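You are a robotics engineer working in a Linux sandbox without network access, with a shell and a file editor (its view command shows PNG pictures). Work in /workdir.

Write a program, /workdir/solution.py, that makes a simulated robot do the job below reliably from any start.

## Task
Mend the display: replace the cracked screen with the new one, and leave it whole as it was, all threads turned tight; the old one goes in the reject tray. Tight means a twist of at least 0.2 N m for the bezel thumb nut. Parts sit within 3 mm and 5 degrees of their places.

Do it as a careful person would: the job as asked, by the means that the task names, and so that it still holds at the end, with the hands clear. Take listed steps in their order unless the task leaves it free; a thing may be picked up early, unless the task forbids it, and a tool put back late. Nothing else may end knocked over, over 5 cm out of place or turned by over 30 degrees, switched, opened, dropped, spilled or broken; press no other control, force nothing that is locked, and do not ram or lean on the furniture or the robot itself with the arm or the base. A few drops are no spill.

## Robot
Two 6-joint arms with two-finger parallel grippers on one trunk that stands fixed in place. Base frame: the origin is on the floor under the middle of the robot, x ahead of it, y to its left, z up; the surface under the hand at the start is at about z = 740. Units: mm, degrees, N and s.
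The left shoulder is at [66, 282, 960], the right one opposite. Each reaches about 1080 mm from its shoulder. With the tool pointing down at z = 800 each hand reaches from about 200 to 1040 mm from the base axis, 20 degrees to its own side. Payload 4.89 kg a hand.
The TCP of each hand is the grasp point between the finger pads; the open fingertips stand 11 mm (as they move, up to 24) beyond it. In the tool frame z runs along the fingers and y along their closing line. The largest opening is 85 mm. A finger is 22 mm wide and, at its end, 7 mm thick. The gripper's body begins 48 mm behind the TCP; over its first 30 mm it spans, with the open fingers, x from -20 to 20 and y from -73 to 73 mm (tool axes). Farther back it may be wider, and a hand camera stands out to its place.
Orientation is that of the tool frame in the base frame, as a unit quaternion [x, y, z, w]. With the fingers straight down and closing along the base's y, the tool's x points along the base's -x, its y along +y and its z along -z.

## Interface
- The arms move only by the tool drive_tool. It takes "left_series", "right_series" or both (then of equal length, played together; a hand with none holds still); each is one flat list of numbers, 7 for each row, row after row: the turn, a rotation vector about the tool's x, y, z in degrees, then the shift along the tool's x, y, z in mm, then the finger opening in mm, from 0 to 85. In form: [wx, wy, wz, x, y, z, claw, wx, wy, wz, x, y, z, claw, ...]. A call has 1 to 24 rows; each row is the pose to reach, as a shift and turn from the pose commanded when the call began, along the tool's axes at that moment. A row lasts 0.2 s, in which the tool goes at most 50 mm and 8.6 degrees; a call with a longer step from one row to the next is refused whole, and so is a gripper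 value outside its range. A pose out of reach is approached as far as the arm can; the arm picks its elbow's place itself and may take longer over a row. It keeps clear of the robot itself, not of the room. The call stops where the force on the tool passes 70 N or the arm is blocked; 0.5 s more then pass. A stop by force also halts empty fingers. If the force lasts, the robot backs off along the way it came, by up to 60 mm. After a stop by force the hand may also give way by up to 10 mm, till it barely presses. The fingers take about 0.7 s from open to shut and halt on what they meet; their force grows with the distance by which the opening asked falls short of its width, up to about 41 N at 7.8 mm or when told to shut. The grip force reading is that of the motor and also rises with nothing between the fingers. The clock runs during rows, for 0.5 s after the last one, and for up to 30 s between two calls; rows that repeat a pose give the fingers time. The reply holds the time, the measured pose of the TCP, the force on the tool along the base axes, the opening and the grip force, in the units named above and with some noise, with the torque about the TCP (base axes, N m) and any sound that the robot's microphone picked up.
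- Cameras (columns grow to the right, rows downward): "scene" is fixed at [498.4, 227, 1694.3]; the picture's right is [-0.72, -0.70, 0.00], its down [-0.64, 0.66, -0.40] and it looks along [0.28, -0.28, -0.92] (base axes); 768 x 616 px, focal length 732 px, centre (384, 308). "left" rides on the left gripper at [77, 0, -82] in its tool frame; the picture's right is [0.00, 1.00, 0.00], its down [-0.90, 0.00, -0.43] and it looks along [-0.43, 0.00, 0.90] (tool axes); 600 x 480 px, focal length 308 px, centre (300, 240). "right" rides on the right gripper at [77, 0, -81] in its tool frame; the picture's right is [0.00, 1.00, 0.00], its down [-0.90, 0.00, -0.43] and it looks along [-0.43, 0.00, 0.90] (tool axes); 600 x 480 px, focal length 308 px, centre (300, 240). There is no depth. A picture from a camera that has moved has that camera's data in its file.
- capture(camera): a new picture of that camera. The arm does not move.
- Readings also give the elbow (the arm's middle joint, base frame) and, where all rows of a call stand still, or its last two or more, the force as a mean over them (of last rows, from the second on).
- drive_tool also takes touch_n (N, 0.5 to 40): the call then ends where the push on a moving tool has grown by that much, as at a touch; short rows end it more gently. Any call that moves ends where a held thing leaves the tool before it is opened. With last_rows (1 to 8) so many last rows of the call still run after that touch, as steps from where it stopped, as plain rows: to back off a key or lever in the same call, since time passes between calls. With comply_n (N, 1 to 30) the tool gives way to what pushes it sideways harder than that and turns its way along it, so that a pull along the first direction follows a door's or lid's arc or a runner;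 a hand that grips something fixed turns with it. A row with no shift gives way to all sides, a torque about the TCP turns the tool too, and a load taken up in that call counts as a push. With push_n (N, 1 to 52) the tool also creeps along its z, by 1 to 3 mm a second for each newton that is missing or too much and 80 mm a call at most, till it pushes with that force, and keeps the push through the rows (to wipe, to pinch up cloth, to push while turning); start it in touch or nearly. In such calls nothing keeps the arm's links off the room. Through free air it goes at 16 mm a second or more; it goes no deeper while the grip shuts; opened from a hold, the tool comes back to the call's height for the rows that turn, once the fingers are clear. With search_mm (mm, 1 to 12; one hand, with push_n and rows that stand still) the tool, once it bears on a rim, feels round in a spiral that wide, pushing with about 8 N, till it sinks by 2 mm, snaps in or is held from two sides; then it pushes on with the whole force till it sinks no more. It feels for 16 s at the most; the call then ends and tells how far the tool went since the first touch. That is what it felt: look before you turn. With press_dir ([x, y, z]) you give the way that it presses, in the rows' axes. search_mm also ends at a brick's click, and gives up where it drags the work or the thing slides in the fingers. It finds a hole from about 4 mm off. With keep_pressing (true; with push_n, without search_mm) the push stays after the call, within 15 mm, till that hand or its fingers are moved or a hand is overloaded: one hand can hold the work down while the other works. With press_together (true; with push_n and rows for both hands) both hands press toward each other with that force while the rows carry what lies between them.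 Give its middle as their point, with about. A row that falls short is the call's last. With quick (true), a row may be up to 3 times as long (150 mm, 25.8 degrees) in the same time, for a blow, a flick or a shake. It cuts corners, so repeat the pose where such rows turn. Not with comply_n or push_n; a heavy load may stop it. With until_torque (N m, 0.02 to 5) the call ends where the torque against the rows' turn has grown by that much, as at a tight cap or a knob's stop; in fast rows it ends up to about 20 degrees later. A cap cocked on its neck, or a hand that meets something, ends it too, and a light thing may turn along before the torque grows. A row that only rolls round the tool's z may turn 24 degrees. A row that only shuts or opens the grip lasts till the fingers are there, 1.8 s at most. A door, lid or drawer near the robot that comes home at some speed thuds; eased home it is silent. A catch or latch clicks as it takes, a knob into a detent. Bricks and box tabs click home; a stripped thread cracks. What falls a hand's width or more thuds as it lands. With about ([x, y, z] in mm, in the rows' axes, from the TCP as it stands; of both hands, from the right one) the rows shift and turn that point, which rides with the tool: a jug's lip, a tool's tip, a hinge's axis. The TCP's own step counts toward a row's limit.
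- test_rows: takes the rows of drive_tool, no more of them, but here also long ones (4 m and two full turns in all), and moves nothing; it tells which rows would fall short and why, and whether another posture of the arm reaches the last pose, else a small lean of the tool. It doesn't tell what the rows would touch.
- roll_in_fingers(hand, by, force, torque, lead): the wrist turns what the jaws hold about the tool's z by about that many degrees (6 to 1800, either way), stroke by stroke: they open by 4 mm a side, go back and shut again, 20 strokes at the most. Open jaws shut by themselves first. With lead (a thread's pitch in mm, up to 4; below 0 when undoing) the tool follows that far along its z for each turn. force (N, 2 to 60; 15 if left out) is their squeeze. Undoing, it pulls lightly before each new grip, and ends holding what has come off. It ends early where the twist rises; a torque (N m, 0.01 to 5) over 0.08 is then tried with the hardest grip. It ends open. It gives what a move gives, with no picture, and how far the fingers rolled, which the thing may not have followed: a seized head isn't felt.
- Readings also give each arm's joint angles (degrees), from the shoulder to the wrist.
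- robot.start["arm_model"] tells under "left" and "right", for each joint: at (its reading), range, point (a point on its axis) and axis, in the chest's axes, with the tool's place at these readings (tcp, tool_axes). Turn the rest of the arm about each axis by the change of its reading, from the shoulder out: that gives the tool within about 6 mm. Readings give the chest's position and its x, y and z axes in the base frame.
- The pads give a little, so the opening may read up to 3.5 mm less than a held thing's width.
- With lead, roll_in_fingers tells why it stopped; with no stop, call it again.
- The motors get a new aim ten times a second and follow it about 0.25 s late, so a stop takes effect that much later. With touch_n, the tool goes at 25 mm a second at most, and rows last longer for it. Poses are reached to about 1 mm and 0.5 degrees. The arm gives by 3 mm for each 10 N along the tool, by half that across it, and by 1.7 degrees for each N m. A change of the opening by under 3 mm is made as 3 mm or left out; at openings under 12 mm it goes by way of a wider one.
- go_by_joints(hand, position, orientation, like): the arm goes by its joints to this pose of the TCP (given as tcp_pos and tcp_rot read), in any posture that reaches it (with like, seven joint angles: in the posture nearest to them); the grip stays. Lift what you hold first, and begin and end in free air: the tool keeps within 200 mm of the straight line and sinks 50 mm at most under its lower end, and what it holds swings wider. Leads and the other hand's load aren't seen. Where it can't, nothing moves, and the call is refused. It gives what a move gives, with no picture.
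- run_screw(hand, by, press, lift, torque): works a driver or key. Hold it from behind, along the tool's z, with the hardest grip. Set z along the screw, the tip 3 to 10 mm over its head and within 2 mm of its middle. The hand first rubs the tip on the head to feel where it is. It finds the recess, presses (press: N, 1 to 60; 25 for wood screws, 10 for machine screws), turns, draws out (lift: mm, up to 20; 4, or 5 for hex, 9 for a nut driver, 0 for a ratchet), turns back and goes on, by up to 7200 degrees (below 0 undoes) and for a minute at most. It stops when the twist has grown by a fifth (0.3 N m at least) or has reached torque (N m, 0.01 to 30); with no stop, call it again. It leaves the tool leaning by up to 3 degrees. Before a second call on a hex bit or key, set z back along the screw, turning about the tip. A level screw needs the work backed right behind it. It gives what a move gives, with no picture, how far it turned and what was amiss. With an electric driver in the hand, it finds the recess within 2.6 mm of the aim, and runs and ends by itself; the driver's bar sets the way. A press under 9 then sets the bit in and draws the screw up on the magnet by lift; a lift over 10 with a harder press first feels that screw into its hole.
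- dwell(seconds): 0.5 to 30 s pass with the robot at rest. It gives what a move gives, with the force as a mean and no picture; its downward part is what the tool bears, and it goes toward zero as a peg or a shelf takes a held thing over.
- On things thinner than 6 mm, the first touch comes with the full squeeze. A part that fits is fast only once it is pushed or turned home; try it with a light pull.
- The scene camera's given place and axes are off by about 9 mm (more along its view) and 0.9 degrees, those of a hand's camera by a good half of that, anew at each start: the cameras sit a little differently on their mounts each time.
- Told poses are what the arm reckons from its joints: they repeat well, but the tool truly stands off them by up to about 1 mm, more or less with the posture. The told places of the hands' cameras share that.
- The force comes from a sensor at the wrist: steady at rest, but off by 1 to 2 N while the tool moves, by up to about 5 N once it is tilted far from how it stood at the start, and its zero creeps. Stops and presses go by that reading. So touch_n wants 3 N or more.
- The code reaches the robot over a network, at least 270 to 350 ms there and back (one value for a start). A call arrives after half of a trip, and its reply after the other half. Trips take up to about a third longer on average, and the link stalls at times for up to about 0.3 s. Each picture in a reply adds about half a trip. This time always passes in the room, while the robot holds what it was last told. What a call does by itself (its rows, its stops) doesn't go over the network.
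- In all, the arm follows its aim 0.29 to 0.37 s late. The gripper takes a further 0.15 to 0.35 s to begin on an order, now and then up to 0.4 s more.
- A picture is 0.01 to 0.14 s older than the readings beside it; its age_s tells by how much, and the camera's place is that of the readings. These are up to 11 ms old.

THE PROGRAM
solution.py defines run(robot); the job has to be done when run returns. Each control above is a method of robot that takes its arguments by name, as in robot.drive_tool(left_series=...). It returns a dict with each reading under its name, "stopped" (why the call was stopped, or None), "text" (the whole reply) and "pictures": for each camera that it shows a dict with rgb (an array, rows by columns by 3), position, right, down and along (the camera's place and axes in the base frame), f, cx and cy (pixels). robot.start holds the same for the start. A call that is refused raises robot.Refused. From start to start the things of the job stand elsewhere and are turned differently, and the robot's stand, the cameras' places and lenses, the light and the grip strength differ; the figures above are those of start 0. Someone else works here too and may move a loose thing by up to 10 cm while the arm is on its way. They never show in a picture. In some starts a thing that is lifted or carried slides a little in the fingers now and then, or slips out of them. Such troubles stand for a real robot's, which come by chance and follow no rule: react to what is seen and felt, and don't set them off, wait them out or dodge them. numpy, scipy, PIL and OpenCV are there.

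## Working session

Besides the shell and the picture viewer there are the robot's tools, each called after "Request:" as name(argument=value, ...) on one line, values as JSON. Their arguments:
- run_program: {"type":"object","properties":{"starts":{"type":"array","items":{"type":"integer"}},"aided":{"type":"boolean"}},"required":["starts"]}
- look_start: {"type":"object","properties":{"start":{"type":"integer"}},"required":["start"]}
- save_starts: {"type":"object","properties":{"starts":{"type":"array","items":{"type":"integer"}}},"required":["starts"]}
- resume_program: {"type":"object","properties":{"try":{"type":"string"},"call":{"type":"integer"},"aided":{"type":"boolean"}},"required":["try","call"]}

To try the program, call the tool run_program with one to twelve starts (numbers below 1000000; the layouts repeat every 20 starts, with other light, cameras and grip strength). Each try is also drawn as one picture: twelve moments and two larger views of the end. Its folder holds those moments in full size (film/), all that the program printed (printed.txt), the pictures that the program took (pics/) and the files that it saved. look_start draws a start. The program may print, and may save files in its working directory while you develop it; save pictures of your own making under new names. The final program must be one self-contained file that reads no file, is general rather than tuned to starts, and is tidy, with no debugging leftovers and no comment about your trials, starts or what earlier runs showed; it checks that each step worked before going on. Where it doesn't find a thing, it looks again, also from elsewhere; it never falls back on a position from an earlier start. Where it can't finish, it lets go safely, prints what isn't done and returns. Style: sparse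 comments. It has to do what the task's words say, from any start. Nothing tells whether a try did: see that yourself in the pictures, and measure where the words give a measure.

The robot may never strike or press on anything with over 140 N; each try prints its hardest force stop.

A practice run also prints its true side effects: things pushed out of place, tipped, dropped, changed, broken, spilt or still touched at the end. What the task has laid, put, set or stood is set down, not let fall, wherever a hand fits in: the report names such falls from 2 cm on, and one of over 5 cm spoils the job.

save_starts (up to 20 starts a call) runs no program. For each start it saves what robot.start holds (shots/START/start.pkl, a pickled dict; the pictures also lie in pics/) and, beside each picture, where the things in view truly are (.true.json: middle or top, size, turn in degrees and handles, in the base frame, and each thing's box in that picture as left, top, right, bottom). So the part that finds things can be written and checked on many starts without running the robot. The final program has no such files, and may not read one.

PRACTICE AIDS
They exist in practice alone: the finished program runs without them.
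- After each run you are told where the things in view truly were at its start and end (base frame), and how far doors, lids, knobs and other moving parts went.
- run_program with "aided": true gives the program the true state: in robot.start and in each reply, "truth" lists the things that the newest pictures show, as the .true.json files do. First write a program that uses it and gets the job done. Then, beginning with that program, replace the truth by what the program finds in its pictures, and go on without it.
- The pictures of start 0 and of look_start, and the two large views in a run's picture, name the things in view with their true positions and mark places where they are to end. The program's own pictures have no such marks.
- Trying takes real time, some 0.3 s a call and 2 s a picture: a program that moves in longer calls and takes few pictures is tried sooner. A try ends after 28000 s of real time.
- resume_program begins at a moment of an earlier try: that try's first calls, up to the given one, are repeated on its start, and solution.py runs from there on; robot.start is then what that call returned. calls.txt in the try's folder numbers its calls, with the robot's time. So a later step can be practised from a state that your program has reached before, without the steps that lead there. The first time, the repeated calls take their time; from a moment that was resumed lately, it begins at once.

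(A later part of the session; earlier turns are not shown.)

```bash
cd /workdir; cat dev/vision.py
```

```text
"""Replace the cracked screen of the shelf display. Units: mm, degrees, N."""
from contextlib import suppress

import cv2
import numpy as np
from scipy.optimize import least_squares
from scipy.spatial.transform import Rotation as Rot

# Heights above the work board.
PCB_TOP, SCREEN_TOP, WINDOW_TOP, BEZEL_TOP, STUD_TOP, NUT_TOP = 18, 27, 32, 36, 48, 56
CRADLE_TOP, RAIL_TOP, TRAY_FLOOR, TRAY_RIM = 32, 9, 4, 26
TABLE, CLEAR = -10, NUT_TOP + 30
BOARD_Z = 750.0
STUD = 84.0
PITCH, THREAD, PILOT = 1.0, 6.4, 5.7
SNUG, ENOUGH, TIGHT = 0.11, 0.26, 0.33
STROKE, NUT_GAP = 330.0, 38.0
TRIES = 10

UP = np.array([0.0, 0.0, 1.0])
FREE = (6, 6, 6, 3, 3, 4)
LEVEL = (6, 6, 0.001, 0.001, 0.001, 4)
HELD = (6, 6, 6, 0.001, 4, 4)
SLID = (0.001, 0.5, 4, 0.001, 0.001, 0.001)
UPRIGHT = (6, 6, 6, 0.001, 0.001, 0.001)
FLIP = Rot.from_euler("x", 180, degrees=True)


class Failed(Exception):
    """The job cannot go on."""


class Retry(Exception):
    """The step has to begin again by looking for its part."""


# ---------------------------------------------------------------- geometry

class Pose:
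    def __init__(self, p, R):
        self.p, self.R = np.array(p, float), R

    def __mul__(self, other):
        return Pose(self.at(other.p), self.R * other.R)

    def inv(self):
        return Pose(-self.R.inv().apply(self.p), self.R.inv())

    def at(self, points):
        return np.asarray(points, float) @ self.R.as_matrix().T + self.p

    def nudged(self, step):
        return self * Pose(step[:3], Rot.from_rotvec(step[3:], degrees=True))

    def shifted(self, x=0.0, y=0.0, z=0.0):
        return Pose(self.at([x, y, z]), self.R)

    def raised(self, height):
        return Pose(self.p + UP * height, self.R)

    def at_height(self, z):
        return self.raised(z - self.p[2])

    def facing(self, heading):
        """The same pose of a symmetric part, its x axis nearest to the heading."""
        return self if abs(wrap(self.yaw - heading)) <= 90 else self.nudged([0, 0, 0, 0, 0, 180])

    @property
    def yaw(self):
        x = self.R.apply([1, 0, 0])
        return np.degrees(np.arctan2(x[1], x[0])) % 360

    @property
    def slopes(self):
        """How steeply the x and the y axis rise."""
        return np.degrees(np.arcsin(self.R.as_matrix()[2, :2]))

    @property
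    def tilt(self):
        return np.degrees(np.arccos(min(1.0, abs(self.R.apply(UP)[2]))))


def wrap(angle):
    return (angle + 180) % 360 - 180


def flat(p, yaw):
    return Pose(p, Rot.from_euler("z", yaw, degrees=True))


def hanging(p, heading):
    """A tool pose with the fingers down and the camera toward the heading."""
    return Pose(p, flat(p, heading).R * FLIP)


def apart(a, b):
    return np.linalg.norm((a.p - b.p)[:2])


def box(xs, ys, zs):
    return np.array([(x, y, z) for x in xs for y in ys for z in zs], float)


def spiral(span, step):
    """The points of a square grid, from its middle outward."""
    steps = np.arange(-span, span + step / 2, step)
    return sorted(((x, y) for x in steps for y in steps), key=np.linalg.norm)


def tip(opening):
    """How far the fingertips stand beyond the TCP."""
    return np.sqrt(57.15 ** 2 - (opening / 2 - 5.7) ** 2) - 33.15


# ---------------------------------------------------------------- part models

BOARD_RGB = np.array([62.0, 95.0, 72.0])
LIGHT = np.array([1.0, 1.0, 1.0]) / 3
GREEN = np.array([-0.5, 1.0, -0.5])
BLUE = np.array([-0.5, -0.5, 1.0])
RED = np.array([1.0, 0.0, 0.0])
BLACK = -GREEN - [0.0, 0.5, 0.0]
ANY = np.zeros(3)


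def line(a, b, out, tint, drop=0.0, step=2.5):
    """Edge points: place, outward normal, the colour that falls off outward, depth of the side face."""
    n = max(2, int(np.linalg.norm(np.subtract(b, a)) / step) + 1)
    return np.column_stack([np.linspace(a, b, n), np.tile([*out, *tint, drop], (n, 1))])


def frame(length, width, z, tint, drop=0.0, hole=False, corner=2.5, at=(0, 0)):
    l, w, s = length / 2, width / 2, -1 if hole else 1
    sides = [line((corner - l, k * w, z), (l - corner, k * w, z), (0, k * s, 0), tint, drop) for k in (-1, 1)]
    ends = [line((k * l, corner - w, z), (k * l, w - corner, z), (k * s, 0, 0), tint, drop, 1.2) for k in (-1, 1)]
    return np.vstack(sides + ends) + np.r_[at, np.zeros(8)]


def circle(x, z, radius, tint, n=40):
    a = np.arange(n) * 2 * np.pi / n
    out = np.column_stack([np.cos(a), np.sin(a), np.zeros(n)])
    return np.column_stack([out * radius + [x, 0, z], out, np.tile([*tint, 0.0], (n, 1))])


class Kind:
    """A part, with its origin in the middle of its top face and x along its length.

    zones are bands (from, to, feature, weight) round its outline, for the coarse search at the given levels;
    rests are the heights of what it may lie flat on; bias makes up for the camera's slanted view of it in the hand.
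    """

    def __init__(self, name, size, edges, zones=(), bite=0.0, least=0.6, slack=FREE, round_=False, pair=0.0,
                 levels=(0,), rests=(0,), bias=0.0):
        self.name, self.edges, self.zones, self.round, self.pair = name, np.vstack(edges), zones, round_, pair
        self.length, self.width, self.height, self.bias = *size, bias
        self.bite, self.least, self.slack, self.levels, self.rests = bite, least, slack, levels, rests

    def distance(self, u, v):
        if self.round:
            return np.hypot(u, v) - self.width / 2
        return np.maximum(np.abs(u) - self.length / 2, np.abs(np.abs(v) - self.pair) - self.width / 2)

    def corners(self, margin=0.0):
        l, w = self.length / 2 + margin, self.width / 2 + margin
        return box((-l, l), (-w, w), (0, -self.height))


def nut_edges(x, z):
    return [circle(x, z + 0.6, 12.1, ANY), circle(x, z + 0.6, 3.85, -LIGHT, 20)]


OUTLINE = frame(204.6, 55.6, 0, BLACK, 15.3)
BEZEL_EDGES = [OUTLINE, frame(117, 34, 0, ANY, hole=True), circle(STUD, 0, 4.0, ANY, 32), circle(-STUD, 0, 4.0, ANY, 32)]
DISPLAY_EDGES = [OUTLINE, frame(117, 34, 0, -LIGHT, 3, hole=True), *nut_edges(STUD, 20), *nut_edges(-STUD, 20)]
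BEZEL_ZONES = [(-9, -1, "green", -0.4), (-9, -1, "light", -0.2), (4, 14, "green", 0.4)]
SCREEN_EDGES = [frame(119.7, 36.2, 0.3, LIGHT, hole=True)] + [
    line((-60, k * 21, 0), (60, k * 21, 0), (0, k, 0), ANY) for k in (-1, 1)]
RIM_EDGES = [frame(197.9, 49, 1.5, -RED, corner=4)] + [
    line((k * 66, -20, 14.3), (k * 66, 20, 14.3), (k, 0, 0), BLACK, 12.8, 1.2) for k in (-1, 1)]
PAD_EDGES = [frame(18.2, 2.2, 1.5, RED, corner=0.8, at=(x, y)) for x in (-21, 21) for y in (-8, -2, 2, 8)]
WALL_EDGES = [line((k * 63.15, -18, 14.3), (k * 63.15, 18, 14.3), (-k, 0, 0), BLACK, 12.8, 1.2) for k in (-1, 1)]

LYING = {"levels": (0, 12, 25, 38), "rests": (0, TABLE, TRAY_FLOOR, RAIL_TOP)}

DISPLAY = Kind("display", (204, 55, 17), DISPLAY_EDGES, BEZEL_ZONES, least=0.45)
BEZEL = Kind("bezel", (204, 55, 17), BEZEL_EDGES, BEZEL_ZONES, bite=12.5, bias=-0.2, **LYING)
HOUSING = Kind("housing", (204, 55, 18), RIM_EDGES, slack=LEVEL)
EMPTY_HOUSING = Kind("empty housing", (204, 55, 18), RIM_EDGES + PAD_EDGES + WALL_EDGES, slack=LEVEL)
WINDOW = Kind("window", (125, 42, 5),
              [frame(125, 42.2, 1.3, BLUE, 3.3), frame(119, 35.9, 1.3, BLUE, 0.6, hole=True)],
              [(-4, 1, "blue", 0.6), (-16, -7, "blue", -0.2), (5, 12, "blue", -0.2)], bite=3.7,
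              least=0.75, bias=-0.2, **LYING)
SCREEN = Kind("screen", (125, 42, 9), SCREEN_EDGES,
              [(-3, 0, "dark", -0.4), (-7, -3.5, "dark", 0.4), (-21, -3, "green", -0.3)], bite=6.0,
              least=0.75, bias=-0.6, **LYING)
NUT = Kind("nut", (26, 26, 20), nut_edges(0, 0),
           [(-8, -1, "green", -0.4), (3, 9, "green", 0.4), (-8, -2, "light", 0.2), (-13, -10, "light", -0.2)],
           bite=14.0, least=0.55, slack=UPRIGHT, round_=True,
           levels=(0, TABLE, BEZEL_TOP), rests=(0, TABLE, WINDOW_TOP, BEZEL_TOP))
STUD_END = Kind("stud", (6, 6, 30), [circle(0, 0, 2.1, LIGHT, 24)], least=0.7, slack=LEVEL, round_=True)
TRAY = Kind("tray", (180, 95, 26), [frame(180, 95, 0, -BLUE, corner=12)],
            [(-14, -2, "yellow", 0.5), (-48, -14, "yellow", 0.2), (5, 16, "yellow", -0.3)], least=0.4, slack=LEVEL)
RAILS = Kind("rails", (200, 8, 9), [frame(200, 8, 0, BLACK, 9, corner=1, at=(0, y)) for y in (-38.5, 38.5)],
             [(-4, 0, "green", -0.5), (7, 16, "green", 0.5)], least=0.3, slack=LEVEL, pair=38.5)


# ---------------------------------------------------------------- vision

def camera_pose(picture):
    axes = np.column_stack([picture[k] for k in ("right", "down", "along")])
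    return Pose(picture["position"], Rot.from_matrix(axes))


class View:
    """A picture, white-balanced on the green board, with its camera's corrected pose."""

    def __init__(self, picture, told=None, fix=np.zeros(6)):
        self.told = told or camera_pose(picture)
        self.camera = self.told.nudged(fix)
        self.f = picture["f"]
        self.centre = np.array([picture["cx"], picture["cy"]]) - 0.5
        rgb = np.asarray(picture["rgb"], np.float32)
        r, g, b = cv2.blur(rgb, (5, 5)).transpose(2, 0, 1)
        board = (g > 1.18 * r) & (g > 1.06 * b) & (g > 35)
        if board.mean() > 0.01:
            rgb = rgb * (BOARD_RGB / np.median(rgb[board], axis=0)).astype(np.float32)
        self.rgb = rgb
        self.clear = np.ones(rgb.shape[:2], np.float32)

    def project(self, points, camera=None):
        camera = camera or self.camera
        q = (points - camera.p) @ camera.R.as_matrix()
        return q[..., :2] / np.maximum(q[..., 2:], 1.0) * self.f + self.centre

    def hide(self, corners):
        hull = cv2.convexHull(self.project(corners).clip(-3000, 3000).round().astype(np.int32))
        cv2.fillConvexPoly(self.clear, hull, 0.0)

    def hide_gripper(self, tool, opening):
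        w, t = opening / 2, tip(opening)
        for k in (-1, 1):
            finger = np.vstack([box((-12, 12), (k * w, k * (w + 9)), (t + 1, t - 40)),
                                box((-14, 14), (k * w, k * (w + 22)), (t - 30, t - 60))])
            links = np.vstack([box((-20, 20), (k * (w + 2), k * (w + 30)), (t - 42, t - 60)),
                               box((-20, 20), (k * 20, k * 76), (-55,))])
            self.hide(tool.at(finger))
            self.hide(tool.at(links))
        self.hide(tool.at(box((-20, 20), (-45, 45), (-55, -62))))

    def sees(self, pixels):
        return sample(self.clear, pixels[None])[0] > 0.99

    def from_above(self, pose, half, step):
        """Colour features on a grid in the pose's plane, zero where it is not seen."""
        u, v = (np.arange(-(h // step), h // step + 1) * step for h in half)
        pixels = self.project(pose.at(np.stack(np.meshgrid(u, v, [0.0], indexing="ij"), -1)[:, :, 0]))
        rgb = sample(cv2.GaussianBlur(self.rgb, (0, 0), 0.7), pixels)
        seen = sample(self.clear, pixels) > 0.99
        light = rgb.mean(2) + 10
        green, blue = rgb @ GREEN / light, rgb @ BLUE / light
        features = {"light": np.clip(np.log(light / 86) / 0.5, -1, 1),
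                    "dark": np.tanh((64 - light) / 14),
                    "green": np.tanh((green - 0.13) / 0.07) * (blue > -0.5) - (blue <= -0.5),
                    "blue": np.tanh((blue - 0.3) / 0.12),
                    "yellow": np.tanh((-blue - 0.5) / 0.15),
                    "grey": light, "seen": 1.0}
        return {name: (image * seen).astype(np.float32) for name, image in features.items()}


def sample(image, pixels):
    return cv2.remap(image, pixels.astype(np.float32), None, cv2.INTER_LINEAR)


def candidates(view, kind, near, radius, turn, count=3):
    """The best coarse matches (score, pose) in the plane of a pose, within a radius and a turn of it."""
    step = 2.0
    size = int((np.hypot(kind.length, kind.width + 2 * kind.pair) / 2 + 16) / step)
    span = int(radius / step)
    half = (span + size + 0.5) * step
    features = view.from_above(near, (half, half), step)
    x, y = np.mgrid[-size:size + 1, -size:size + 1] * step
    yaws = np.zeros(1) if kind.round else np.arange(-(turn // 3), turn // 3 + 1) * 3
    scores = []
    for yaw in np.radians(yaws):
        d = kind.distance(x * np.cos(yaw) + y * np.sin(yaw), y * np.cos(yaw) - x * np.sin(yaw))
        kernels = {}
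        for low, high, feature, weight in kind.zones:
            zone = (d >= low) & (d <= high)
            kernels[feature] = kernels.get(feature, 0) + zone * weight / zone.sum()
        scores.append(sum(cv2.matchTemplate(features[f], k.astype(np.float32), cv2.TM_CCORR)
                          for f, k in kernels.items()))
    best, which = np.max(scores, 0), np.argmax(scores, 0)
    found = []
    for _ in range(count):
        i, j = np.unravel_index(best.argmax(), best.shape)
        found.append((best[i, j], near.nudged([(i - span) * step, (j - span) * step, 0, 0, 0, yaws[which[i, j]]])))
        cv2.circle(best, (int(j), int(i)), int(12 / step), -9.0, -1)
    return found


def find_edges(view, pose, edges, reach):
    """For each model point, the best matching edge within reach pixels across it."""
    points, out, tint = edges[:, :3].copy(), edges[:, 3:6], edges[:, 6:9]
    points[:, 2] -= edges[:, 9] * (((pose.inv().at(view.camera.p) - points) * out).sum(1) > 0)
    pixels = view.project(pose.at(points))
    along = view.project(pose.at(points + np.cross(UP, out))) - pixels
    along /= np.linalg.norm(along, axis=1, keepdims=True) + 1e-9
    normal = along[:, ::-1] * [1, -1]
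    normal *= np.sign(((view.project(pose.at(points + out)) - pixels) * normal).sum(1))[:, None]
    s = np.arange(-reach - 1, reach + 1.01, 0.5)
    track = pixels[:, None] + s[:, None] * normal[:, None]
    colours = sum(sample(view.rgb, track + k * along[:, None]) for k in (-1.2, 0, 1.2)) / 3
    fall = colours[:, :-2] - colours[:, 2:]
    slope = np.where(tint.any(1)[:, None], (fall * tint[:, None]).sum(2), np.linalg.norm(fall, axis=2) * 0.6)
    s, inner = s[2:-2], slope[:, 1:-1]
    is_peak = (inner >= slope[:, :-2]) & (inner >= slope[:, 2:]) & (inner > 3)
    peaks = inner * is_peak * (sample(view.clear, track[:, 2:-2]) > 0.99)
    best = (np.sqrt(peaks) * (1 - 0.5 * (s / reach) ** 2)).argmax(1)
    rows = np.arange(len(points))
    a, b, c = (slope[rows, best + k] for k in range(3))
    offset = s[best] + 0.25 * (a - c) / np.minimum(a - 2 * b + c, -1e-6)
    seen = view.sees(pixels - 2 * normal) & view.sees(pixels + 2 * normal)
    return (points, normal, pixels + offset[:, None] * normal), seen, seen & (peaks[rows, best] > 0)


class Fit(Pose):
    """A fitted pose, with the edges that it rests on and their share of those in sight."""

    def __init__(self, pose, view, edges, support):
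        super().__init__(pose.p, pose.R)
        self.view, self.edges, self.support = view, edges, support


def misses(view, pose, edges, camera=None):
    points, normal, pixels = edges
    return ((view.project(pose.at(points), camera) - pixels) * normal).sum(1)


def softened(r, scale):
    return np.sign(r) * np.sqrt(np.log1p((r / scale) ** 2)) * scale


def fit(view, kind, guess, slack=None, reaches=(8, 5, 3, 2)):
    """Pull the part's edges onto the picture; slack says how far each of its six freedoms may go."""
    slack = np.array(slack or kind.slack, float)
    step = np.zeros(6)
    for reach in reaches:
        edges, seen, hit = find_edges(view, guess.nudged(step), kind.edges, reach)
        r, *moved = (misses(view, guess.nudged(step + d), edges)[hit] for d in np.eye(7, 6, -1) * 0.01)
        slopes = (np.array(moved) - r) / 0.01
        change = np.zeros(6)
        for _ in range(25):
            weighted = slopes / (1 + ((r + change @ slopes) * 4 / reach) ** 2)
            change = -np.linalg.solve(weighted @ slopes.T + np.diag(slack ** -2), weighted @ r + step / slack ** 2)
        step = step + change
    pose = guess.nudged(step)
    good = hit & (np.abs(misses(view, pose, edges)) < 1.2)
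    ends = np.abs(kind.edges[:, 3]) > 0.7
    support = min(good[k].sum() / max(seen[k].sum(), 0.3 * k.sum()) for k in (ends, ~ends))
    result = Fit(pose, view, [e[good] for e in edges], support)
    result.dbg = (edges[0], seen, good, kind)  # DEBUG
    return result


def best_fit(view, kind, guesses, plausible=lambda pose: True, slack=None):
    """The first sure fit from these guesses, else the best fair one, else None."""
    best = None
    for guess in guesses:
        found = fit(view, kind, guess, slack)
        for _ in range(3):
            if found.support > 0.35 and (found.R.inv() * guess.R).magnitude() > 0.02:
                guess, found = found, fit(view, kind, found, slack)
        if found.support > (best.support if best else kind.least) and plausible(found):
            best = found
        if best and best.support > kind.least + 0.15:
            break
    return best


def guesses_round(view, kind, near, radius, turn, heights):
    """Poses to start a fit from: where the part is expected, then coarse matches, level and tipped."""

    def matches(planes, radius, turn):
        found = [match for plane in planes for match in candidates(view, kind, plane, radius, turn)]
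        return [pose for score, pose in sorted(found, key=lambda m: apart(m[1], near) / 1000 - m[0]) if score > 0.15]

    yield near
    level = matches([flat(near.p, near.yaw).at_height(z) for z in heights], radius, turn)
    yield from level[:8]
    if kind.slack is FREE:
        places = [pose for i, pose in enumerate(level) if all(apart(pose, other) > 30 for other in level[:i])]
        for place in places[:3]:
            yield from matches([place.at_height(z).nudged([0, 0, 0, roll, pitch, 0]) for z in heights
                                for roll in (0, 22, -22) for pitch in (0, 12, -12, 24, -24)], 24, 9)[:20]


def spot(view, kind, near, radius, turn, heights=None, plausible=lambda pose: True):
    return best_fit(view, kind, guesses_round(view, kind, near, radius, turn, heights or [near.p[2]]), plausible)


def levelled(found, kind, heights, rise=2.2, tilt=1.8):
    """The fit again with the part level, if it lies at one of these heights."""
    z = min(heights, key=lambda z: abs(z - found.p[2]))
    doubt = max(found.tilt / tilt, abs(z - found.p[2]) / rise / (1 + kind.round))
    if kind.slack is LEVEL or doubt > 2:
        return found
    camera = found.view.camera.p
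    p = camera + (found.p - camera) * (z - camera[2]) / (found.p[2] - camera[2])
    level = fit(found.view, kind, flat(p, found.yaw), LEVEL, (5, 3, 2))
    return level if level.support > found.support - (0.2 if doubt < 1 else 0.02) else found


def held_pose(view, kind, expected):
    """Where a part lies in the fingers. It is taken to have turned only if no slide along them explains the picture."""
    slid = [fit(view, kind, expected.shifted(z=z), SLID if kind.round else HELD, (3, 2, 2)) for z in range(-6, 7, 2)]
    found = max(slid, key=lambda pose: pose.support - 0.03 * np.linalg.norm(pose.p - expected.p))
    if kind.round:
        return found if found.support > 0.55 and np.linalg.norm(found.p - expected.p) > 2 else expected
    if found.support < 0.45:
        found = best_fit(view, kind, (expected.nudged([x, 0, 0, 0, turn, 0]) for x, turn in spiral(16, 4)), slack=HELD)
    if found and expected.tilt < 1:
        return levelled(found, kind, [expected.p[2]], 1.5, 0.8)
    return found or expected


def lies_at(view, kind, target):
    """Whether a level part at the target explains the picture about as well as any pose near it."""
    level = fit(view, kind, target, LEVEL, (5, 3, 2))
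    free = max(fit(view, kind, target.nudged([0, 0, abs(turn), 0, turn, 0])).support for turn in (0, 3, -3))
    return apart(level, target) < 2.5 and level.support > max(0.5, free - 0.12)


def calibrate(fits, guess):
    """The camera correction with which all fits of one part agree, and the part's pose."""
    slack = np.array([20, 20, 0.01, 0.1, 0.1, 5, 8, 8, 8, 1.5, 1.5, 1.5])

    def cost(x):
        r = [misses(f.view, guess.nudged(x[:6]), f.edges, f.view.told.nudged(x[6:])) for f in fits]
        return np.r_[softened(np.concatenate(r), scale), x / slack]

    x = np.zeros(12)
    for scale in (20, 0.6):
        x = least_squares(cost, x, x_scale=np.minimum(slack, 1)).x
    return x[6:], guess.nudged(x[:6]), np.median(np.abs(cost(x)))


def crack_share(view, screen):
    """The share of a screen's face that thin bright lines cover."""
    face = view.from_above(screen, (52, 14), 0.5)
    seen = cv2.erode(face["seen"], np.ones((9, 9))) > 0
    ridges = cv2.morphologyEx(face["grey"], cv2.MORPH_TOPHAT, np.ones((7, 7)))
    return ((ridges > 25) & seen).sum() / max(seen.sum(), 1)
```

```bash
cd /workdir; cat dev/arm.py
```

```text
# ---------------------------------------------------------------- arms

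SHORT = "it fell short"


class Arm:
    """One arm: the pose it was last told (aim), its readings, its camera and what it holds."""

    def __init__(self, robot, name):
        self.robot, self.name, self.side = robot, name, 1 if name == "left" else -1
        self.outward = 180 - 90 * self.side
        self.root = np.add(robot.start["chest position"], robot.start["arm_model"][name]["point"][0])
        self.read(robot.start)
        self.aim, self.claw = self.pose, min(self.opening, 85.0)
        self.mount = self.pose.inv() * camera_pose(robot.start["pictures"][name])
        self.fix = np.zeros(6)
        self.site = self.load = self.grip = None

    def read(self, reply):
        position, rotation, force, moment, self.opening, joints = (
            reply[f"{self.name}_{key}"]
            for key in ("tcp_pos", "tcp_rot", "wrist_force", "moment", "opening", "joint angles"))
        self.pose = Pose(position, Rot.from_quat(rotation))
        self.force, self.moment = np.array(reply.get(f"{self.name}_mean force", force)), np.array(moment)
        self.mid_heading = 180 - self.side * joints[0]
        self.heading = self.mid_heading + self.side * joints[6]
        self.stopped = reply["stopped"]

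    def spare_reach(self, tool):
        """How much farther out the hand could go from this pose."""
        wrist = tool.shifted(z=-242).p - self.root
        return np.hypot(np.sqrt(817 ** 2 - wrist[2] ** 2) + 100, 133) - np.linalg.norm(wrist[:2])

    def within_reach(self, p):
        inward = (self.root - p) * [1, 1, 0]
        return p + inward / np.linalg.norm(inward) * max(0.0, 12 - self.spare_reach(hanging(p, 0)))

    def play(self, poses, turns=None, **options):
        """Run poses as rows, and keep track of the aim where the call stops early."""
        steps = [self.aim.inv() * pose for pose in poses]
        turns = turns or [step.R.as_rotvec(degrees=True) for step in steps]
        series = [float(v) for step, turn in zip(steps, turns) for v in (*turn, *step.p, self.claw)]
        self.read(self.robot.drive_tool(**{f"{self.name}_series": series}, **options))
        start, self.aim = self.aim, poses[-1]
        if self.stopped:
            way = self.aim.p - start.p
            share = np.clip((self.pose.p - start.p) @ way / max(way @ way, 1e-6), 0, 1)
            turn = Rot.from_euler("z", wrap(self.pose.yaw - self.aim.yaw) * (abs(turns[-1][2]) > 5), degrees=True)
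            self.aim = Pose(start.p + share * way, turn * self.aim.R)
        if np.linalg.norm(self.aim.p - self.pose.p) > 5 or abs(wrap(self.aim.yaw - self.pose.yaw)) > 3:
            self.aim, self.stopped = self.pose, self.stopped or SHORT
        if self.load and self.opening < self.load.kind.width - 6:
            self.lose()

    def lose(self):
        part, self.load = self.load, None
        part.pose = flat(self.aim.at(self.grip.p), (self.aim * self.grip).yaw)
        raise Retry(f"the {part.name} slipped out of the fingers")

    def move(self, goal, claw=None, step=35.0, touch=None):
        """Go straight to a pose, the wrist turning within its range. Returns whether it touched."""
        self.claw = self.claw if claw is None else claw
        start = self.aim
        heading = self.heading + wrap(start.yaw - self.heading)
        turn = wrap(goal.yaw - heading)
        if abs(heading + turn - self.mid_heading) > 172 and abs(turn) > 10:
            turn -= 360 * np.sign(turn)
        leans = [(hanging(p.p, p.yaw).inv() * p).R.as_rotvec(degrees=True) for p in (start, goal)]
        way = goal.p - start.p
        rows = int(max(np.linalg.norm(way) / step, (abs(turn) + np.linalg.norm(leans[1] - leans[0])) / 8)) + 1
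        path = [hanging(start.p + way * t, heading + turn * t).nudged([0, 0, 0, *(leans[0] * (1 - t) + leans[1] * t)])
                for t in np.arange(1, rows + 1) / rows]
        path += [] if touch else path[-1:] * 2
        for first in range(0, len(path), 20):
            self.play(path[first:first + 20], **({"touch_n": touch} if touch else {}))
            if self.stopped and touch and self.stopped != SHORT:
                return True
            if self.stopped:
                raise Retry(f"the {self.name} arm was stopped: {self.stopped}")
        if not touch and np.linalg.norm(way) > 10:
            drift = self.aim.inv() * self.pose
            self.aim = self.aim.nudged(0.2 * np.r_[drift.p, drift.R.as_rotvec(degrees=True)])
        return False

    def lift(self, height, step=35.0):
        self.move(self.aim.raised(height), step=step)

    def feel(self):
        """The force on the hand at rest."""
        self.play([self.aim] * 3)
        return self.force

    def set_claw(self, opening):
        self.claw = opening
        self.play([self.aim])

    def roll(self, angle, step, climb, **options):
        """Turn the hand about its own axis, counter-clockwise from above, while it climbs."""
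        rows = int(np.ceil(abs(angle) / step))
        turns = [np.array([0.0, 0.0, -angle * i / rows]) for i in range(1, rows + 1)]
        self.play([self.aim.nudged([0, 0, climb * t[2] / angle, *t]) for t in turns], turns, **options)

    def wind_to(self, heading, climb=0.0):
        angle = heading - self.heading - wrap(self.aim.yaw - self.heading)
        if abs(angle) > 0.5:
            self.roll(angle, 23.5, climb)

    def look(self):
        """A new picture. The camera's place is counted from the TCP's reading, so that both share their errors."""
        picture = self.robot.capture(camera=self.name)["pictures"][self.name]
        self.pose = Pose(self.pose.p, camera_pose(picture).R * self.mount.R.inv())
        view = View(picture, self.pose * self.mount, self.fix)
        view.hide_gripper(self.pose, self.opening)
        return view

    def travel(self, p, heading, claw=None):
        """Go to a point, or above it, with the fingertips clear of all work."""
        z = self.site.p[2] + CLEAR
        if self.aim.p[2] < z - 2:
            self.move(self.aim.at_height(z))
        self.move(hanging(self.within_reach(np.array([p[0], p[1], max(p[2], z)])), heading), claw)

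    def straddle(self, goal, width, depth):
        """Bring the open fingers down beside a part and near to it. Returns whether they stand free."""
        above = goal.shifted(z=-depth - 8)
        self.travel(above.p, goal.yaw, width + 14)
        free = self.force
        if self.move(above, step=5, touch=5) or self.move(goal, step=3, touch=5):
            return False
        self.claw = width + 6
        for _ in range(4):
            if np.linalg.norm(self.feel() - free) > 3.5:
                return False
            if abs(goal.p[2] - self.pose.p[2]) < 0.5:
                break
            self.lift(0.7 * (goal.p[2] - self.pose.p[2]))
        return True

    def drag(self, way, push=4.0):
        """Go sideways while the fingertips press down."""
        path = [Pose(self.aim.p + way * t, self.aim.R) for t in np.linspace(0, 1, 12)]
        self.play(path, push_n=push)
        self.aim = path[-1].at_height(self.pose.p[2] - 0.3 * push)

    def probe(self, p, span):
        """The height of the top near a point, felt with shut fingers."""
        touching = hanging(p + UP * tip(0), self.outward)
        self.move(touching.at_height(self.aim.p[2]), 0)
        if not self.move(touching.raised(-span), step=2, touch=4):
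            raise Retry("the fingers did not feel the nut")
        self.lift(-1)
        top = self.pose.p[2] - tip(0)
        self.lift(12)
        return top

    def loosen(self):
        """Open fingers that are shut on anything but the load, and draw them back."""
        if not self.load and self.claw == 0:
            self.set_claw(min(85.0, self.opening + 12))
            self.move(self.aim.shifted(z=-25), step=10)

    def release(self):
        part, self.load = self.load, None
        part.pose = self.pose * self.grip
        self.set_claw(part.kind.width + 12)
        self.lift(part.kind.bite + 8, step=8)
```

```bash
cd /workdir; cat dev/job.py
```

```text
# ---------------------------------------------------------------- the job

class Part:
    """A part: its height in the display, where it was last known to be, and where it may be put down."""

    def __init__(self, name, kind, seat=None, cracked=None):
        self.name, self.kind, self.seat, self.cracked = name, kind, seat, cracked
        self.pose = self.home = self.target = None
        self.misses = self.drags = self.gap = 0
        self.hemmed = self.astray = False


def on_board(arm, ahead, left, up):
    """A level pose along the display, counted from the board under the display's middle."""
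    return flat(arm.site.at([ahead, left, up]), arm.site.yaw + 90)


def next_offset(tried):
    """The offset at which a part most likely goes in, given those at which it did not."""
    grid = np.stack(np.mgrid[-30:31, -30:31], -1) / 10
    chance = np.exp(-np.linalg.norm(grid, axis=2) / 0.55)
    for offset in tried:
        chance *= 1 - 0.93 * np.exp(-(np.linalg.norm(grid - offset, axis=2) / 0.6) ** 4)
    return grid.reshape(-1, 2)[cv2.GaussianBlur(chance, (0, 0), 3).argmax()]


class Job:
    def __init__(self, robot):
        self.robot = robot
        self.left, self.right = Arm(robot, "left"), Arm(robot, "right")
        self.nuts = {arm: Part(f"{arm.name} nut", NUT, NUT_TOP) for arm in (self.left, self.right)}
        self.bezel = Part("bezel", BEZEL, BEZEL_TOP)
        self.window = Part("window", WINDOW, WINDOW_TOP)
        self.old = Part("cracked screen", SCREEN, SCREEN_TOP, cracked=True)
        self.new = Part("new screen", SCREEN, SCREEN_TOP, cracked=False)
        self.tray = Part("tray", TRAY)
        self.rails = Part("rails", RAILS)
        self.busy = None

    def steps(self):
        left, right = self.left, self.right
        return [("find the display with the left hand", self.survey, left),
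                ("find the display with the right hand", self.survey, right),
                ("take the right nut off", self.remove_nut, right),
                ("take the left nut off", self.remove_nut, left),
                ("take the bezel off", self.park, left, self.bezel, 35),
                ("take the window out", self.park, left, self.window, -48),
                ("put the cracked screen in the tray", self.reject, right),
                ("put the new screen in", self.refit, right, self.new, EMPTY_HOUSING),
                ("put the window back", self.refit, left, self.window, HOUSING),
                ("put the bezel back", self.refit, left, self.bezel, HOUSING),
                ("screw the left nut on", self.screw_on, left),
                ("screw the right nut on", self.screw_on, right),
                ("turn the right nut snug", self.tighten, right, SNUG),
                ("tighten the left nut", self.tighten, left, TIGHT),
                ("tighten the right nut", self.tighten, right, TIGHT),
                ("check the left nut", self.tighten, left, TIGHT)]

    # ---- finding things

    def rough_display(self, arm):
        """Yield likely places of the display: from the first pictures, then from new ones."""
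        if self.left.site:
            yield on_board(self.left, 0, 0, BEZEL_TOP)
        middle = flat((750, 0, BOARD_Z + BEZEL_TOP), 90)
        views = {name: View(picture) for name, picture in self.robot.start["pictures"].items()}
        for hand in (self.left, self.right):
            views[hand.name].hide_gripper(views[hand.name].told * hand.mount.inv(), 85)
        found = [candidates(view, DISPLAY, middle, 300, 45, 1)[0] for view in views.values()]
        yield from (pose for score, pose in sorted(found, key=lambda c: -c[0]) if score > 0.35)
        for x, y in ((750, 50), (650, 200), (850, 200), (650, -50)):
            arm.move(hanging(arm.within_reach(np.array([x, y * arm.side, BOARD_Z + 280])), 180), 85)
            yield candidates(arm.look(), DISPLAY, middle, 300, 90, 1)[0][1].facing(90)

    def survey(self, arm):
        """Find the display, and true up the hand's camera on it from several sides and by touch."""
        for rough in self.rough_display(arm):
            arm.move(hanging(arm.within_reach(rough.p + UP * 130), arm.outward), 85)
            display = spot(arm.look(), DISPLAY, rough, 70, 20)
            if display:
                break
        else:
            raise Retry("the display is not to be seen")
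        fits = [display]
        for turn, ahead, out, height in ((180, 0, 0, 75), (90, 35, -50, 85), (90, 35, 60, 85), (0, 0, 65, 110),
                                         (0, -55, 10, 90), (0, 0, 0, 70)):
            p = display.p + [ahead, out * arm.side, height]
            arm.move(hanging(arm.within_reach(p), arm.outward + turn * arm.side))
            fits.append(spot(arm.look(), DISPLAY, display, 25, 6))
        fits = [found for found in fits if found and found.tilt < 3]
        if len(fits) < 6:
            raise Retry("the display does not show clearly")
        arm.fix, display, _ = calibrate(fits, flat(display.p, display.yaw))
        arm.lift(10)
        board = arm.probe(display.at([arm.side * STUD, 0, NUT_TOP - BEZEL_TOP]), 14) - NUT_TOP
        arm.fix, display, misfit = calibrate(fits, display.at_height(board + BEZEL_TOP))
        if misfit > 0.6:
            raise Retry("the pictures of the display do not agree")
        arm.site = flat(display.at_height(board).p, display.yaw - 90)
        self.nuts[arm].pose = on_board(arm, 0, STUD * arm.side, NUT_TOP)
        self.nuts[arm].home = on_board(arm, -80, STUD * arm.side, NUT.height)
        if arm is self.left:
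            for part in (self.bezel, self.window, self.old):
                part.pose = on_board(arm, 0, 0, part.seat)
            self.new.pose = on_board(arm, -60, -260, RAIL_TOP + SCREEN.height)
            self.tray.pose = on_board(arm, 70, -250, TRAY_RIM)
            self.rails.pose = flat(arm.site.at([50, 250, RAIL_TOP]), arm.site.yaw)

    @staticmethod
    def look_at(arm, p, height, heading=None):
        arm.travel(p + UP * height, heading or arm.outward, None if arm.load else 85)
        return arm.look()

    def view_display(self, arm):
        return self.look_at(arm, arm.site.at([0, 8 * arm.side, 0]), CLEAR)

    def close_look(self, arm, part, pose):
        kind = part.kind
        heading = arm.outward if kind is RAILS else self.heading(arm, part, pose)
        aside = flat(pose.p, heading).at([-55 * kind.round, 0, 0])
        height = max(arm.site.p[2] + CLEAR - pose.p[2], 60) + 50 * (kind in (TRAY, RAILS))
        return self.look_at(arm, aside, height, heading)

    def find(self, arm, part):
        """Look for a part where it was last seen and then round about, and measure it from close by."""
        kind, last = part.kind, part.pose
        lowest = arm.site.p[2] + kind.height
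        others = [nut.pose for nut in self.nuts.values() if kind is NUT and nut is not part]

        def plausible(pose):
            if part.cracked is not None and (crack_share(pose.view, pose) > 0.025) != part.cracked:
                return False
            return pose.tilt < 40 and -14 < pose.p[2] - lowest < 55 and all(apart(pose, p) > 15 for p in others)

        def search(view, near, radius, turn):
            if arm.load:
                view.hide((arm.pose * arm.grip).at(arm.load.kind.corners(2)))
            return spot(view, kind, near, radius, turn, [lowest + z for z in kind.levels], plausible)

        found = search(arm.look() if arm.load else self.close_look(arm, part, last), last, 40, 24)
        for dx, dy in ((0, 0), (-70, 80), (70, 80), (70, -80), (-70, -80), (0, -160), (0, 160), (-150, 0), (150, 0)):
            if found:
                break
            p = last.at_height(lowest).p + [dx, dy, 0]
            rough = search(self.look_at(arm, p, 170), flat(p, last.yaw), 150, 90)
            found = rough and search(self.close_look(arm, part, rough), rough, 20, 12)
        if not found:
            raise Retry(f"the {part.name} is not to be seen")
        seated = apart(found, arm.site) < 4 or self.on_stud(arm, found)
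        heights = [arm.site.p[2] + part.seat + part.gap] if seated else [lowest + z for z in kind.rests]
        part.pose = levelled(found, kind, heights)
        return part.pose

    @staticmethod
    def on_stud(arm, pose):
        return apart(pose, on_board(arm, 0, STUD * arm.side, 0)) < 3.5

    @staticmethod
    def heading(arm, part, pose):
        if part.kind.round:
            return arm.outward + arm.side * (0, 0, 90, 45, 135)[part.misses % 5]
        heading = pose.facing(arm.outward).yaw
        return heading if 40 < heading < 320 else (heading + 180) % 360

    # ---- handling things

    def take(self, arm, part):
        if not arm.load:
            self.find(arm, part)
            self.grasp(arm, part)

    def make_room(self, arm, part):
        """Drag a part aside that lies askew or leaves no room for a finger: downhill, or else off the display."""
        pose = part.pose.facing(self.heading(arm, part, part.pose))
        across, roll = flat(pose.p, pose.yaw).R.apply([0, 1, 0]), pose.slopes[1]
        side = -roll if abs(roll) > 6 else across @ (pose.p - arm.site.p) * (-1 if part.drags % 3 == 2 else 1)
        opening = max(part.kind.width - 22, 0)
        part.drags += 1
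        part.hemmed = False
        arm.travel(pose.p + UP * (tip(opening) + 25), pose.yaw, opening)
        if arm.move(arm.aim.at_height(pose.p[2] + tip(opening) - 5), step=3, touch=3.5):
            arm.drag(across * np.sign(side) * 28)
        arm.lift(25, step=10)
        self.find(arm, part)

    @staticmethod
    def grip_pose(arm, part, found):
        """Where to take a part: elsewhere along it after misses, and within reach both here and at the display."""
        kind, pitch = part.kind, found.slopes[0]
        wanted = (0, 0, 26, -26, 42, -42)[part.misses % 6] * (1 if pitch >= 0 else -1)
        for share in (0, 0.5, 1):
            for place in [0] if kind.round else sorted(range(-42, 43, 2), key=lambda place: abs(place - wanted)):
                goal = found.nudged([place, 0, 0, 0, share * pitch, 0]) * Pose([0, 0, tip(kind.width) - kind.bite], FLIP)
                seated = hanging(arm.site.at([0, (STUD if kind.round else place) * arm.side, CLEAR]), 0)
                if arm.spare_reach(goal) > 8 and arm.spare_reach(seated) > 12:
                    return goal
        raise Retry(f"the {part.name} is out of reach")

    def grasp(self, arm, part):
        kind = part.kind
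        lies_low = part.pose.at(kind.corners())[:, 2].min() < arm.site.p[2] + RAIL_TOP + 3
        if lies_low and (part.hemmed or abs(part.pose.slopes[1]) > 15):
            self.make_room(arm, part)
        heading = self.heading(arm, part, part.pose)
        found = flat(part.pose.p, heading) if kind.round else part.pose.facing(heading)
        goal = self.grip_pose(arm, part, found)
        part.misses += 1
        part.hemmed = not arm.straddle(goal, kind.width, kind.bite)
        if part.hemmed:
            raise Retry(f"the fingers met something beside the {part.name}")
        empty = arm.force
        arm.set_claw(0)
        if not -3.5 < arm.opening - kind.width < 1.6:
            raise Retry(f"the fingers missed the {part.name}")
        if np.hypot(*(arm.force - empty)[:2]) > 1.5:
            arm.move(Pose(arm.pose.p, arm.aim.R).at_height(arm.aim.p[2]))
        start = arm.aim
        arm.load, arm.grip = part, Pose((arm.pose.inv() * found).p * [1, 0, 1], goal.R.inv() * found.R)
        arm.lift(8, step=2.5)
        if arm.feel()[2] < empty[2] - 2.2:
            arm.move(start, step=2.5, touch=5)
            arm.load = None
            raise Retry(f"something came along with the {part.name}")
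        part.misses = 0

    @staticmethod
    def check_grip(arm):
        view = arm.look()
        arm.grip = arm.pose.inv() * held_pose(view, arm.load.kind, arm.pose * arm.grip)

    def carry(self, arm, target):
        """Bring the held part above its target: lengthwise and over the studs at the display, lower beyond it."""
        kind, held = arm.load.kind, arm.aim * arm.grip

        def height(pose):
            ahead, left, _ = np.abs(arm.site.inv().at(pose.p))
            near = ahead < 45 + kind.width / 2 and left < 120 + kind.length / 2
            return arm.site.p[2] + (STUD_TOP if near else TRAY_RIM) + 8 + kind.height

        way = [target]
        if not kind.round and min(apart(pose, arm.site) for pose in (held, target)) < 30 < apart(held, target):
            way.insert(0, on_board(arm, 0, arm.side * (115 + kind.length / 2), 0).facing(target.yaw))
        rise = max(height(held), height(way[0]) - 25) - held.at(kind.corners())[:, 2].min() - kind.height
        if rise > 1:
            arm.lift(rise, step=20)
        self.check_grip(arm)
        held = arm.aim * arm.grip
        if held.tilt > 2:
            arm.move(flat(held.p, held.yaw) * arm.grip.inv())
        for pose in way:
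            if arm.move(pose.at_height(height(pose)) * arm.grip.inv(), step=10, touch=6):
                arm.lift(10)
                raise Retry(f"something is in the way of the {arm.load.name}")
            self.check_grip(arm)

    @staticmethod
    def lower(arm, target, above, below):
        """Lower the held part till it bears, slowly near the target. Returns how far above it the part is then."""
        goal = target * arm.grip.inv()
        if not arm.move(goal.raised(above), step=4, touch=4) and not arm.move(goal.raised(-below), step=1.2, touch=3.5):
            raise Retry(f"the {arm.load.name} found nothing to rest on")
        return arm.pose.p[2] - goal.p[2]

    def set_down(self, arm, target):
        target = target.facing(arm.outward)
        self.carry(arm, target)
        if self.lower(arm, target, 5, 20) > 10:
            arm.load.home = Pose(target.p + arm.site.R.apply([-45, 0, 0]), target.R)
            raise Retry(f"something is in the way of the {arm.load.name}")
        arm.release()

    def insert(self, arm, target, rim):
        """Lower the held part into its seat, which begins rim above the target, feeling round for it."""
        part = arm.load
        target = target.facing(arm.outward).shifted(x=part.kind.bias)
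        self.carry(arm, target)
        tried = []
        for _ in range(12):
            goal = Pose(target.p + [*next_offset(tried), 0], target.R)
            if tried:
                arm.move(goal.raised(rim + 3) * arm.grip.inv())
            if self.lower(arm, goal, rim + 2, 4) < 2.6:
                return
            tried.append(((arm.pose * arm.grip).p - target.p)[:2])
            arm.lift(4)
            self.check_grip(arm)
        self.set_down(arm, part.home)
        part.astray = False
        raise Retry(f"the {part.name} does not go in")

    # ---- the flat parts

    def park(self, arm, part, ahead):
        if not part.home:
            rails = self.find(arm, self.rails).facing(0)
            part.home = flat(rails.at([ahead, 0, part.kind.height]), rails.yaw + 90)
        self.take(arm, part)
        self.set_down(arm, part.home)

    def rejected(self, arm):
        tray = self.find(arm, self.tray)
        corners = tray.inv().at(self.find(arm, self.old).at(SCREEN.corners()))
        return (np.abs(corners[:, :2]) < [TRAY.length / 2, TRAY.width / 2]).all() and corners[:, 2].max() < 2

    def reject(self, arm):
        if not arm.load:
            if self.rejected(arm):
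                return
            self.grasp(arm, self.old)
        self.carry(arm, self.tray.pose.facing(arm.outward))
        self.set_down(arm, self.find(arm, self.tray).raised(TRAY_FLOOR + SCREEN.height - TRAY_RIM))
        if not self.rejected(arm):
            raise Retry("the cracked screen does not lie in the tray")

    def find_housing(self, arm, kind):
        """Measure the open housing. If it has shifted, both arms count from its new place."""
        near = on_board(arm, 0, 0, PCB_TOP)
        for height in (CLEAR, CLEAR + 40):
            view = self.look_at(arm, arm.site.at([0, 8 * arm.side, 0]), height)
            found = best_fit(view, kind, (near.shifted(x, y) for x, y in spiral(16, 4)))
            if found:
                if apart(found, near) > 2:
                    for hand in (self.left, self.right):
                        hand.site = found * near.inv() * hand.site
                return found
        raise Retry("the housing does not show clearly")

    def refit(self, arm, part, housing):
        if part.astray:
            self.take(arm, part)
            self.set_down(arm, part.home)
            part.astray = False
        target = self.find_housing(arm, housing).raised(part.seat - PCB_TOP)
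        found = self.find(arm, part)
        part.home = part.home or flat(found.p, found.yaw)
        self.grasp(arm, part)
        part.astray = True
        self.insert(arm, target, 16 if part is self.bezel else CRADLE_TOP - part.seat + part.kind.height)
        arm.release()
        if not lies_at(self.view_display(arm), part.kind, target):
            raise Retry(f"the {part.name} does not lie in its seat")

    # ---- the nuts

    def reach_nut(self, arm):
        """Put the open fingers round the nut on its stud."""
        nut = self.nuts[arm]
        top = nut.pose.at_height(arm.site.p[2] + NUT_TOP + nut.gap)
        arm.travel(top.p + UP * (tip(NUT.width) + 8), arm.outward, NUT_GAP)
        if arm.move(arm.aim.raised(-8 - NUT.bite), step=3, touch=5):
            raise Retry(f"the fingers met something beside the {nut.name}")

    @staticmethod
    def regrip_nut(arm, angle):
        """Take the nut anew with the wrist wound back. Returns the twist that the open hand reads."""
        if arm.claw != NUT_GAP:
            arm.set_claw(NUT_GAP)
        arm.wind_to(arm.mid_heading + angle)
        idle = arm.moment[2]
        arm.set_claw(0)
        if abs(arm.opening - NUT.width) > 3.5:
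            raise Retry("the fingers missed the nut")
        return idle

    def measure_gap(self, arm):
        """Let go of the nut and feel how far it stands above its old height."""
        nut = self.nuts[arm]
        arm.set_claw(NUT_GAP)
        arm.lift(NUT.bite + 12)
        seat = nut.pose.at_height(arm.site.p[2] + NUT_TOP)
        nut.gap = arm.probe(seat.raised(nut.gap).p, 8) - seat.p[2]
        return nut.gap

    def undo_nut(self, arm):
        nut = self.nuts[arm]
        self.reach_nut(arm)
        empty = arm.feel()[2]
        for _ in range(12):
            self.regrip_nut(arm, -STROKE / 2)
            gap = min(nut.gap + PITCH * STROKE / 360, THREAD)
            arm.roll(STROKE, 23.6, gap - nut.gap)
            nut.gap = gap
            if gap == THREAD and self.nut_lifts_off(arm, empty):
                arm.load, arm.grip = nut, Pose([0, 0, tip(NUT.width) - NUT.bite], FLIP)
                return
        raise Retry(f"the {nut.name} does not come off")

    @staticmethod
    def nut_lifts_off(arm, empty):
        """Lift the nut off its stud, unless the display's weight hangs on it."""
        start = arm.aim
        for height in (3.5, PILOT + 3):
            arm.move(start.raised(height), step=1.5)
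            if arm.feel()[2] < empty - 1.7:
                arm.move(start, step=1.5)
                return False
        return True

    def remove_nut(self, arm):
        nut = self.nuts[arm]
        if not arm.load:
            if self.on_stud(arm, self.find(arm, nut)):
                self.undo_nut(arm)
            else:
                self.grasp(arm, nut)
        self.set_down(arm, nut.home)

    def start_nut(self, arm):
        """Set the nut on its stud. It stays in the fingers."""
        nut = self.nuts[arm]
        if not arm.load:
            near = on_board(arm, 0, arm.side * STUD, STUD_TOP)
            guesses = [near.shifted(x, y) for x, y in spiral(3, 1.5)]
            stud = best_fit(self.view_display(arm), STUD_END, guesses, lambda pose: apart(pose, near) < 4)
            nut.target = (stud or near).raised(NUT.height - PILOT)
            if self.on_stud(arm, self.find(arm, nut)):
                return self.reach_nut(arm)
            self.grasp(arm, nut)
        self.insert(arm, nut.target, PILOT)
        arm.load, nut.pose, nut.gap = None, arm.pose * arm.grip, THREAD

    def screw_on(self, arm):
        """Run the nut down till it nearly bears. One nut tightened alone would tip the bezel."""
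        nut = self.nuts[arm]
        self.start_nut(arm)
        for _ in range(5):
            angle, jammed = (0.88 * nut.gap - 0.1) / PITCH * 360, False
            while angle > 1 and not jammed:
                self.regrip_nut(arm, STROKE / 2)
                stroke = min(angle, STROKE)
                arm.roll(-stroke, 23.6, -PITCH * stroke / 360, until_torque=0.2)
                nut.gap -= PITCH * stroke / 360
                angle, jammed = angle - stroke, arm.stopped
            if abs(self.measure_gap(arm)) < 0.5 or -1.5 < nut.gap < 0:
                return
            if jammed and nut.gap > 1.5:
                self.undo_nut(arm)
                break
            self.reach_nut(arm)
        raise Retry(f"the {nut.name} does not run down")

    def tighten(self, arm, torque):
        """Turn the nut on in small steps, till the hand feels the torque or slips at well over the one asked for."""
        nut = self.nuts[arm]
        self.reach_nut(arm)
        idle = self.regrip_nut(arm, STROKE / 2)
        twists = []
        for _ in range(int(STROKE / 5)):
            arm.roll(-5, 5, 0)
            twists.append(arm.moment[2] - idle)
            if twists[-1] >= torque or max(twists) > ENOUGH and np.argmax(twists) < len(twists) - 14:
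                break
        gap = self.measure_gap(arm)
        if max(twists) < min(torque, ENOUGH):
            raise Retry(f"the {nut.name} does not get tight")
        if not -1.5 < gap < 0.8:
            raise Retry(f"the {nut.name} is not at its old height")

    # ---- running

    @staticmethod
    def retire(arm):
        if arm.site:
            arm.travel(arm.site.at([-170, 330 * arm.side, 200]), 180, 85)

    def attempt(self, step, arm, *args):
        for _ in range(TRIES):
            try:
                if self.busy and self.busy is not arm:
                    self.retire(self.busy)
                self.busy = arm
                arm.loosen()
                return step(arm, *args)
            except Retry as why:
                print(f"Setback: {why}.")
        raise Failed(f"{TRIES} setbacks in one step")

    def let_go(self):
        """Put down what is held, and take the hand clear."""
        arm = self.busy
        with suppress(Retry):
            if arm.load and arm.load.home:
                self.set_down(arm, arm.load.home)
        with suppress(Retry):
            if arm.load:
                arm.move(arm.aim.raised(-120), step=2, touch=3.5)
                arm.release()
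        with suppress(Retry):
            arm.loosen()
            self.retire(arm)


def run(robot):
    job = Job(robot)
    steps = job.steps()
    try:
        while steps:
            job.attempt(*steps[0][1:])
            steps.pop(0)
    except (Failed, robot.Refused) as why:
        print(f"Giving up: {why}.")
    job.let_go()
    print(f"Not done: {'; '.join(step[0] for step in steps)}." if steps else "The display is mended.")
```

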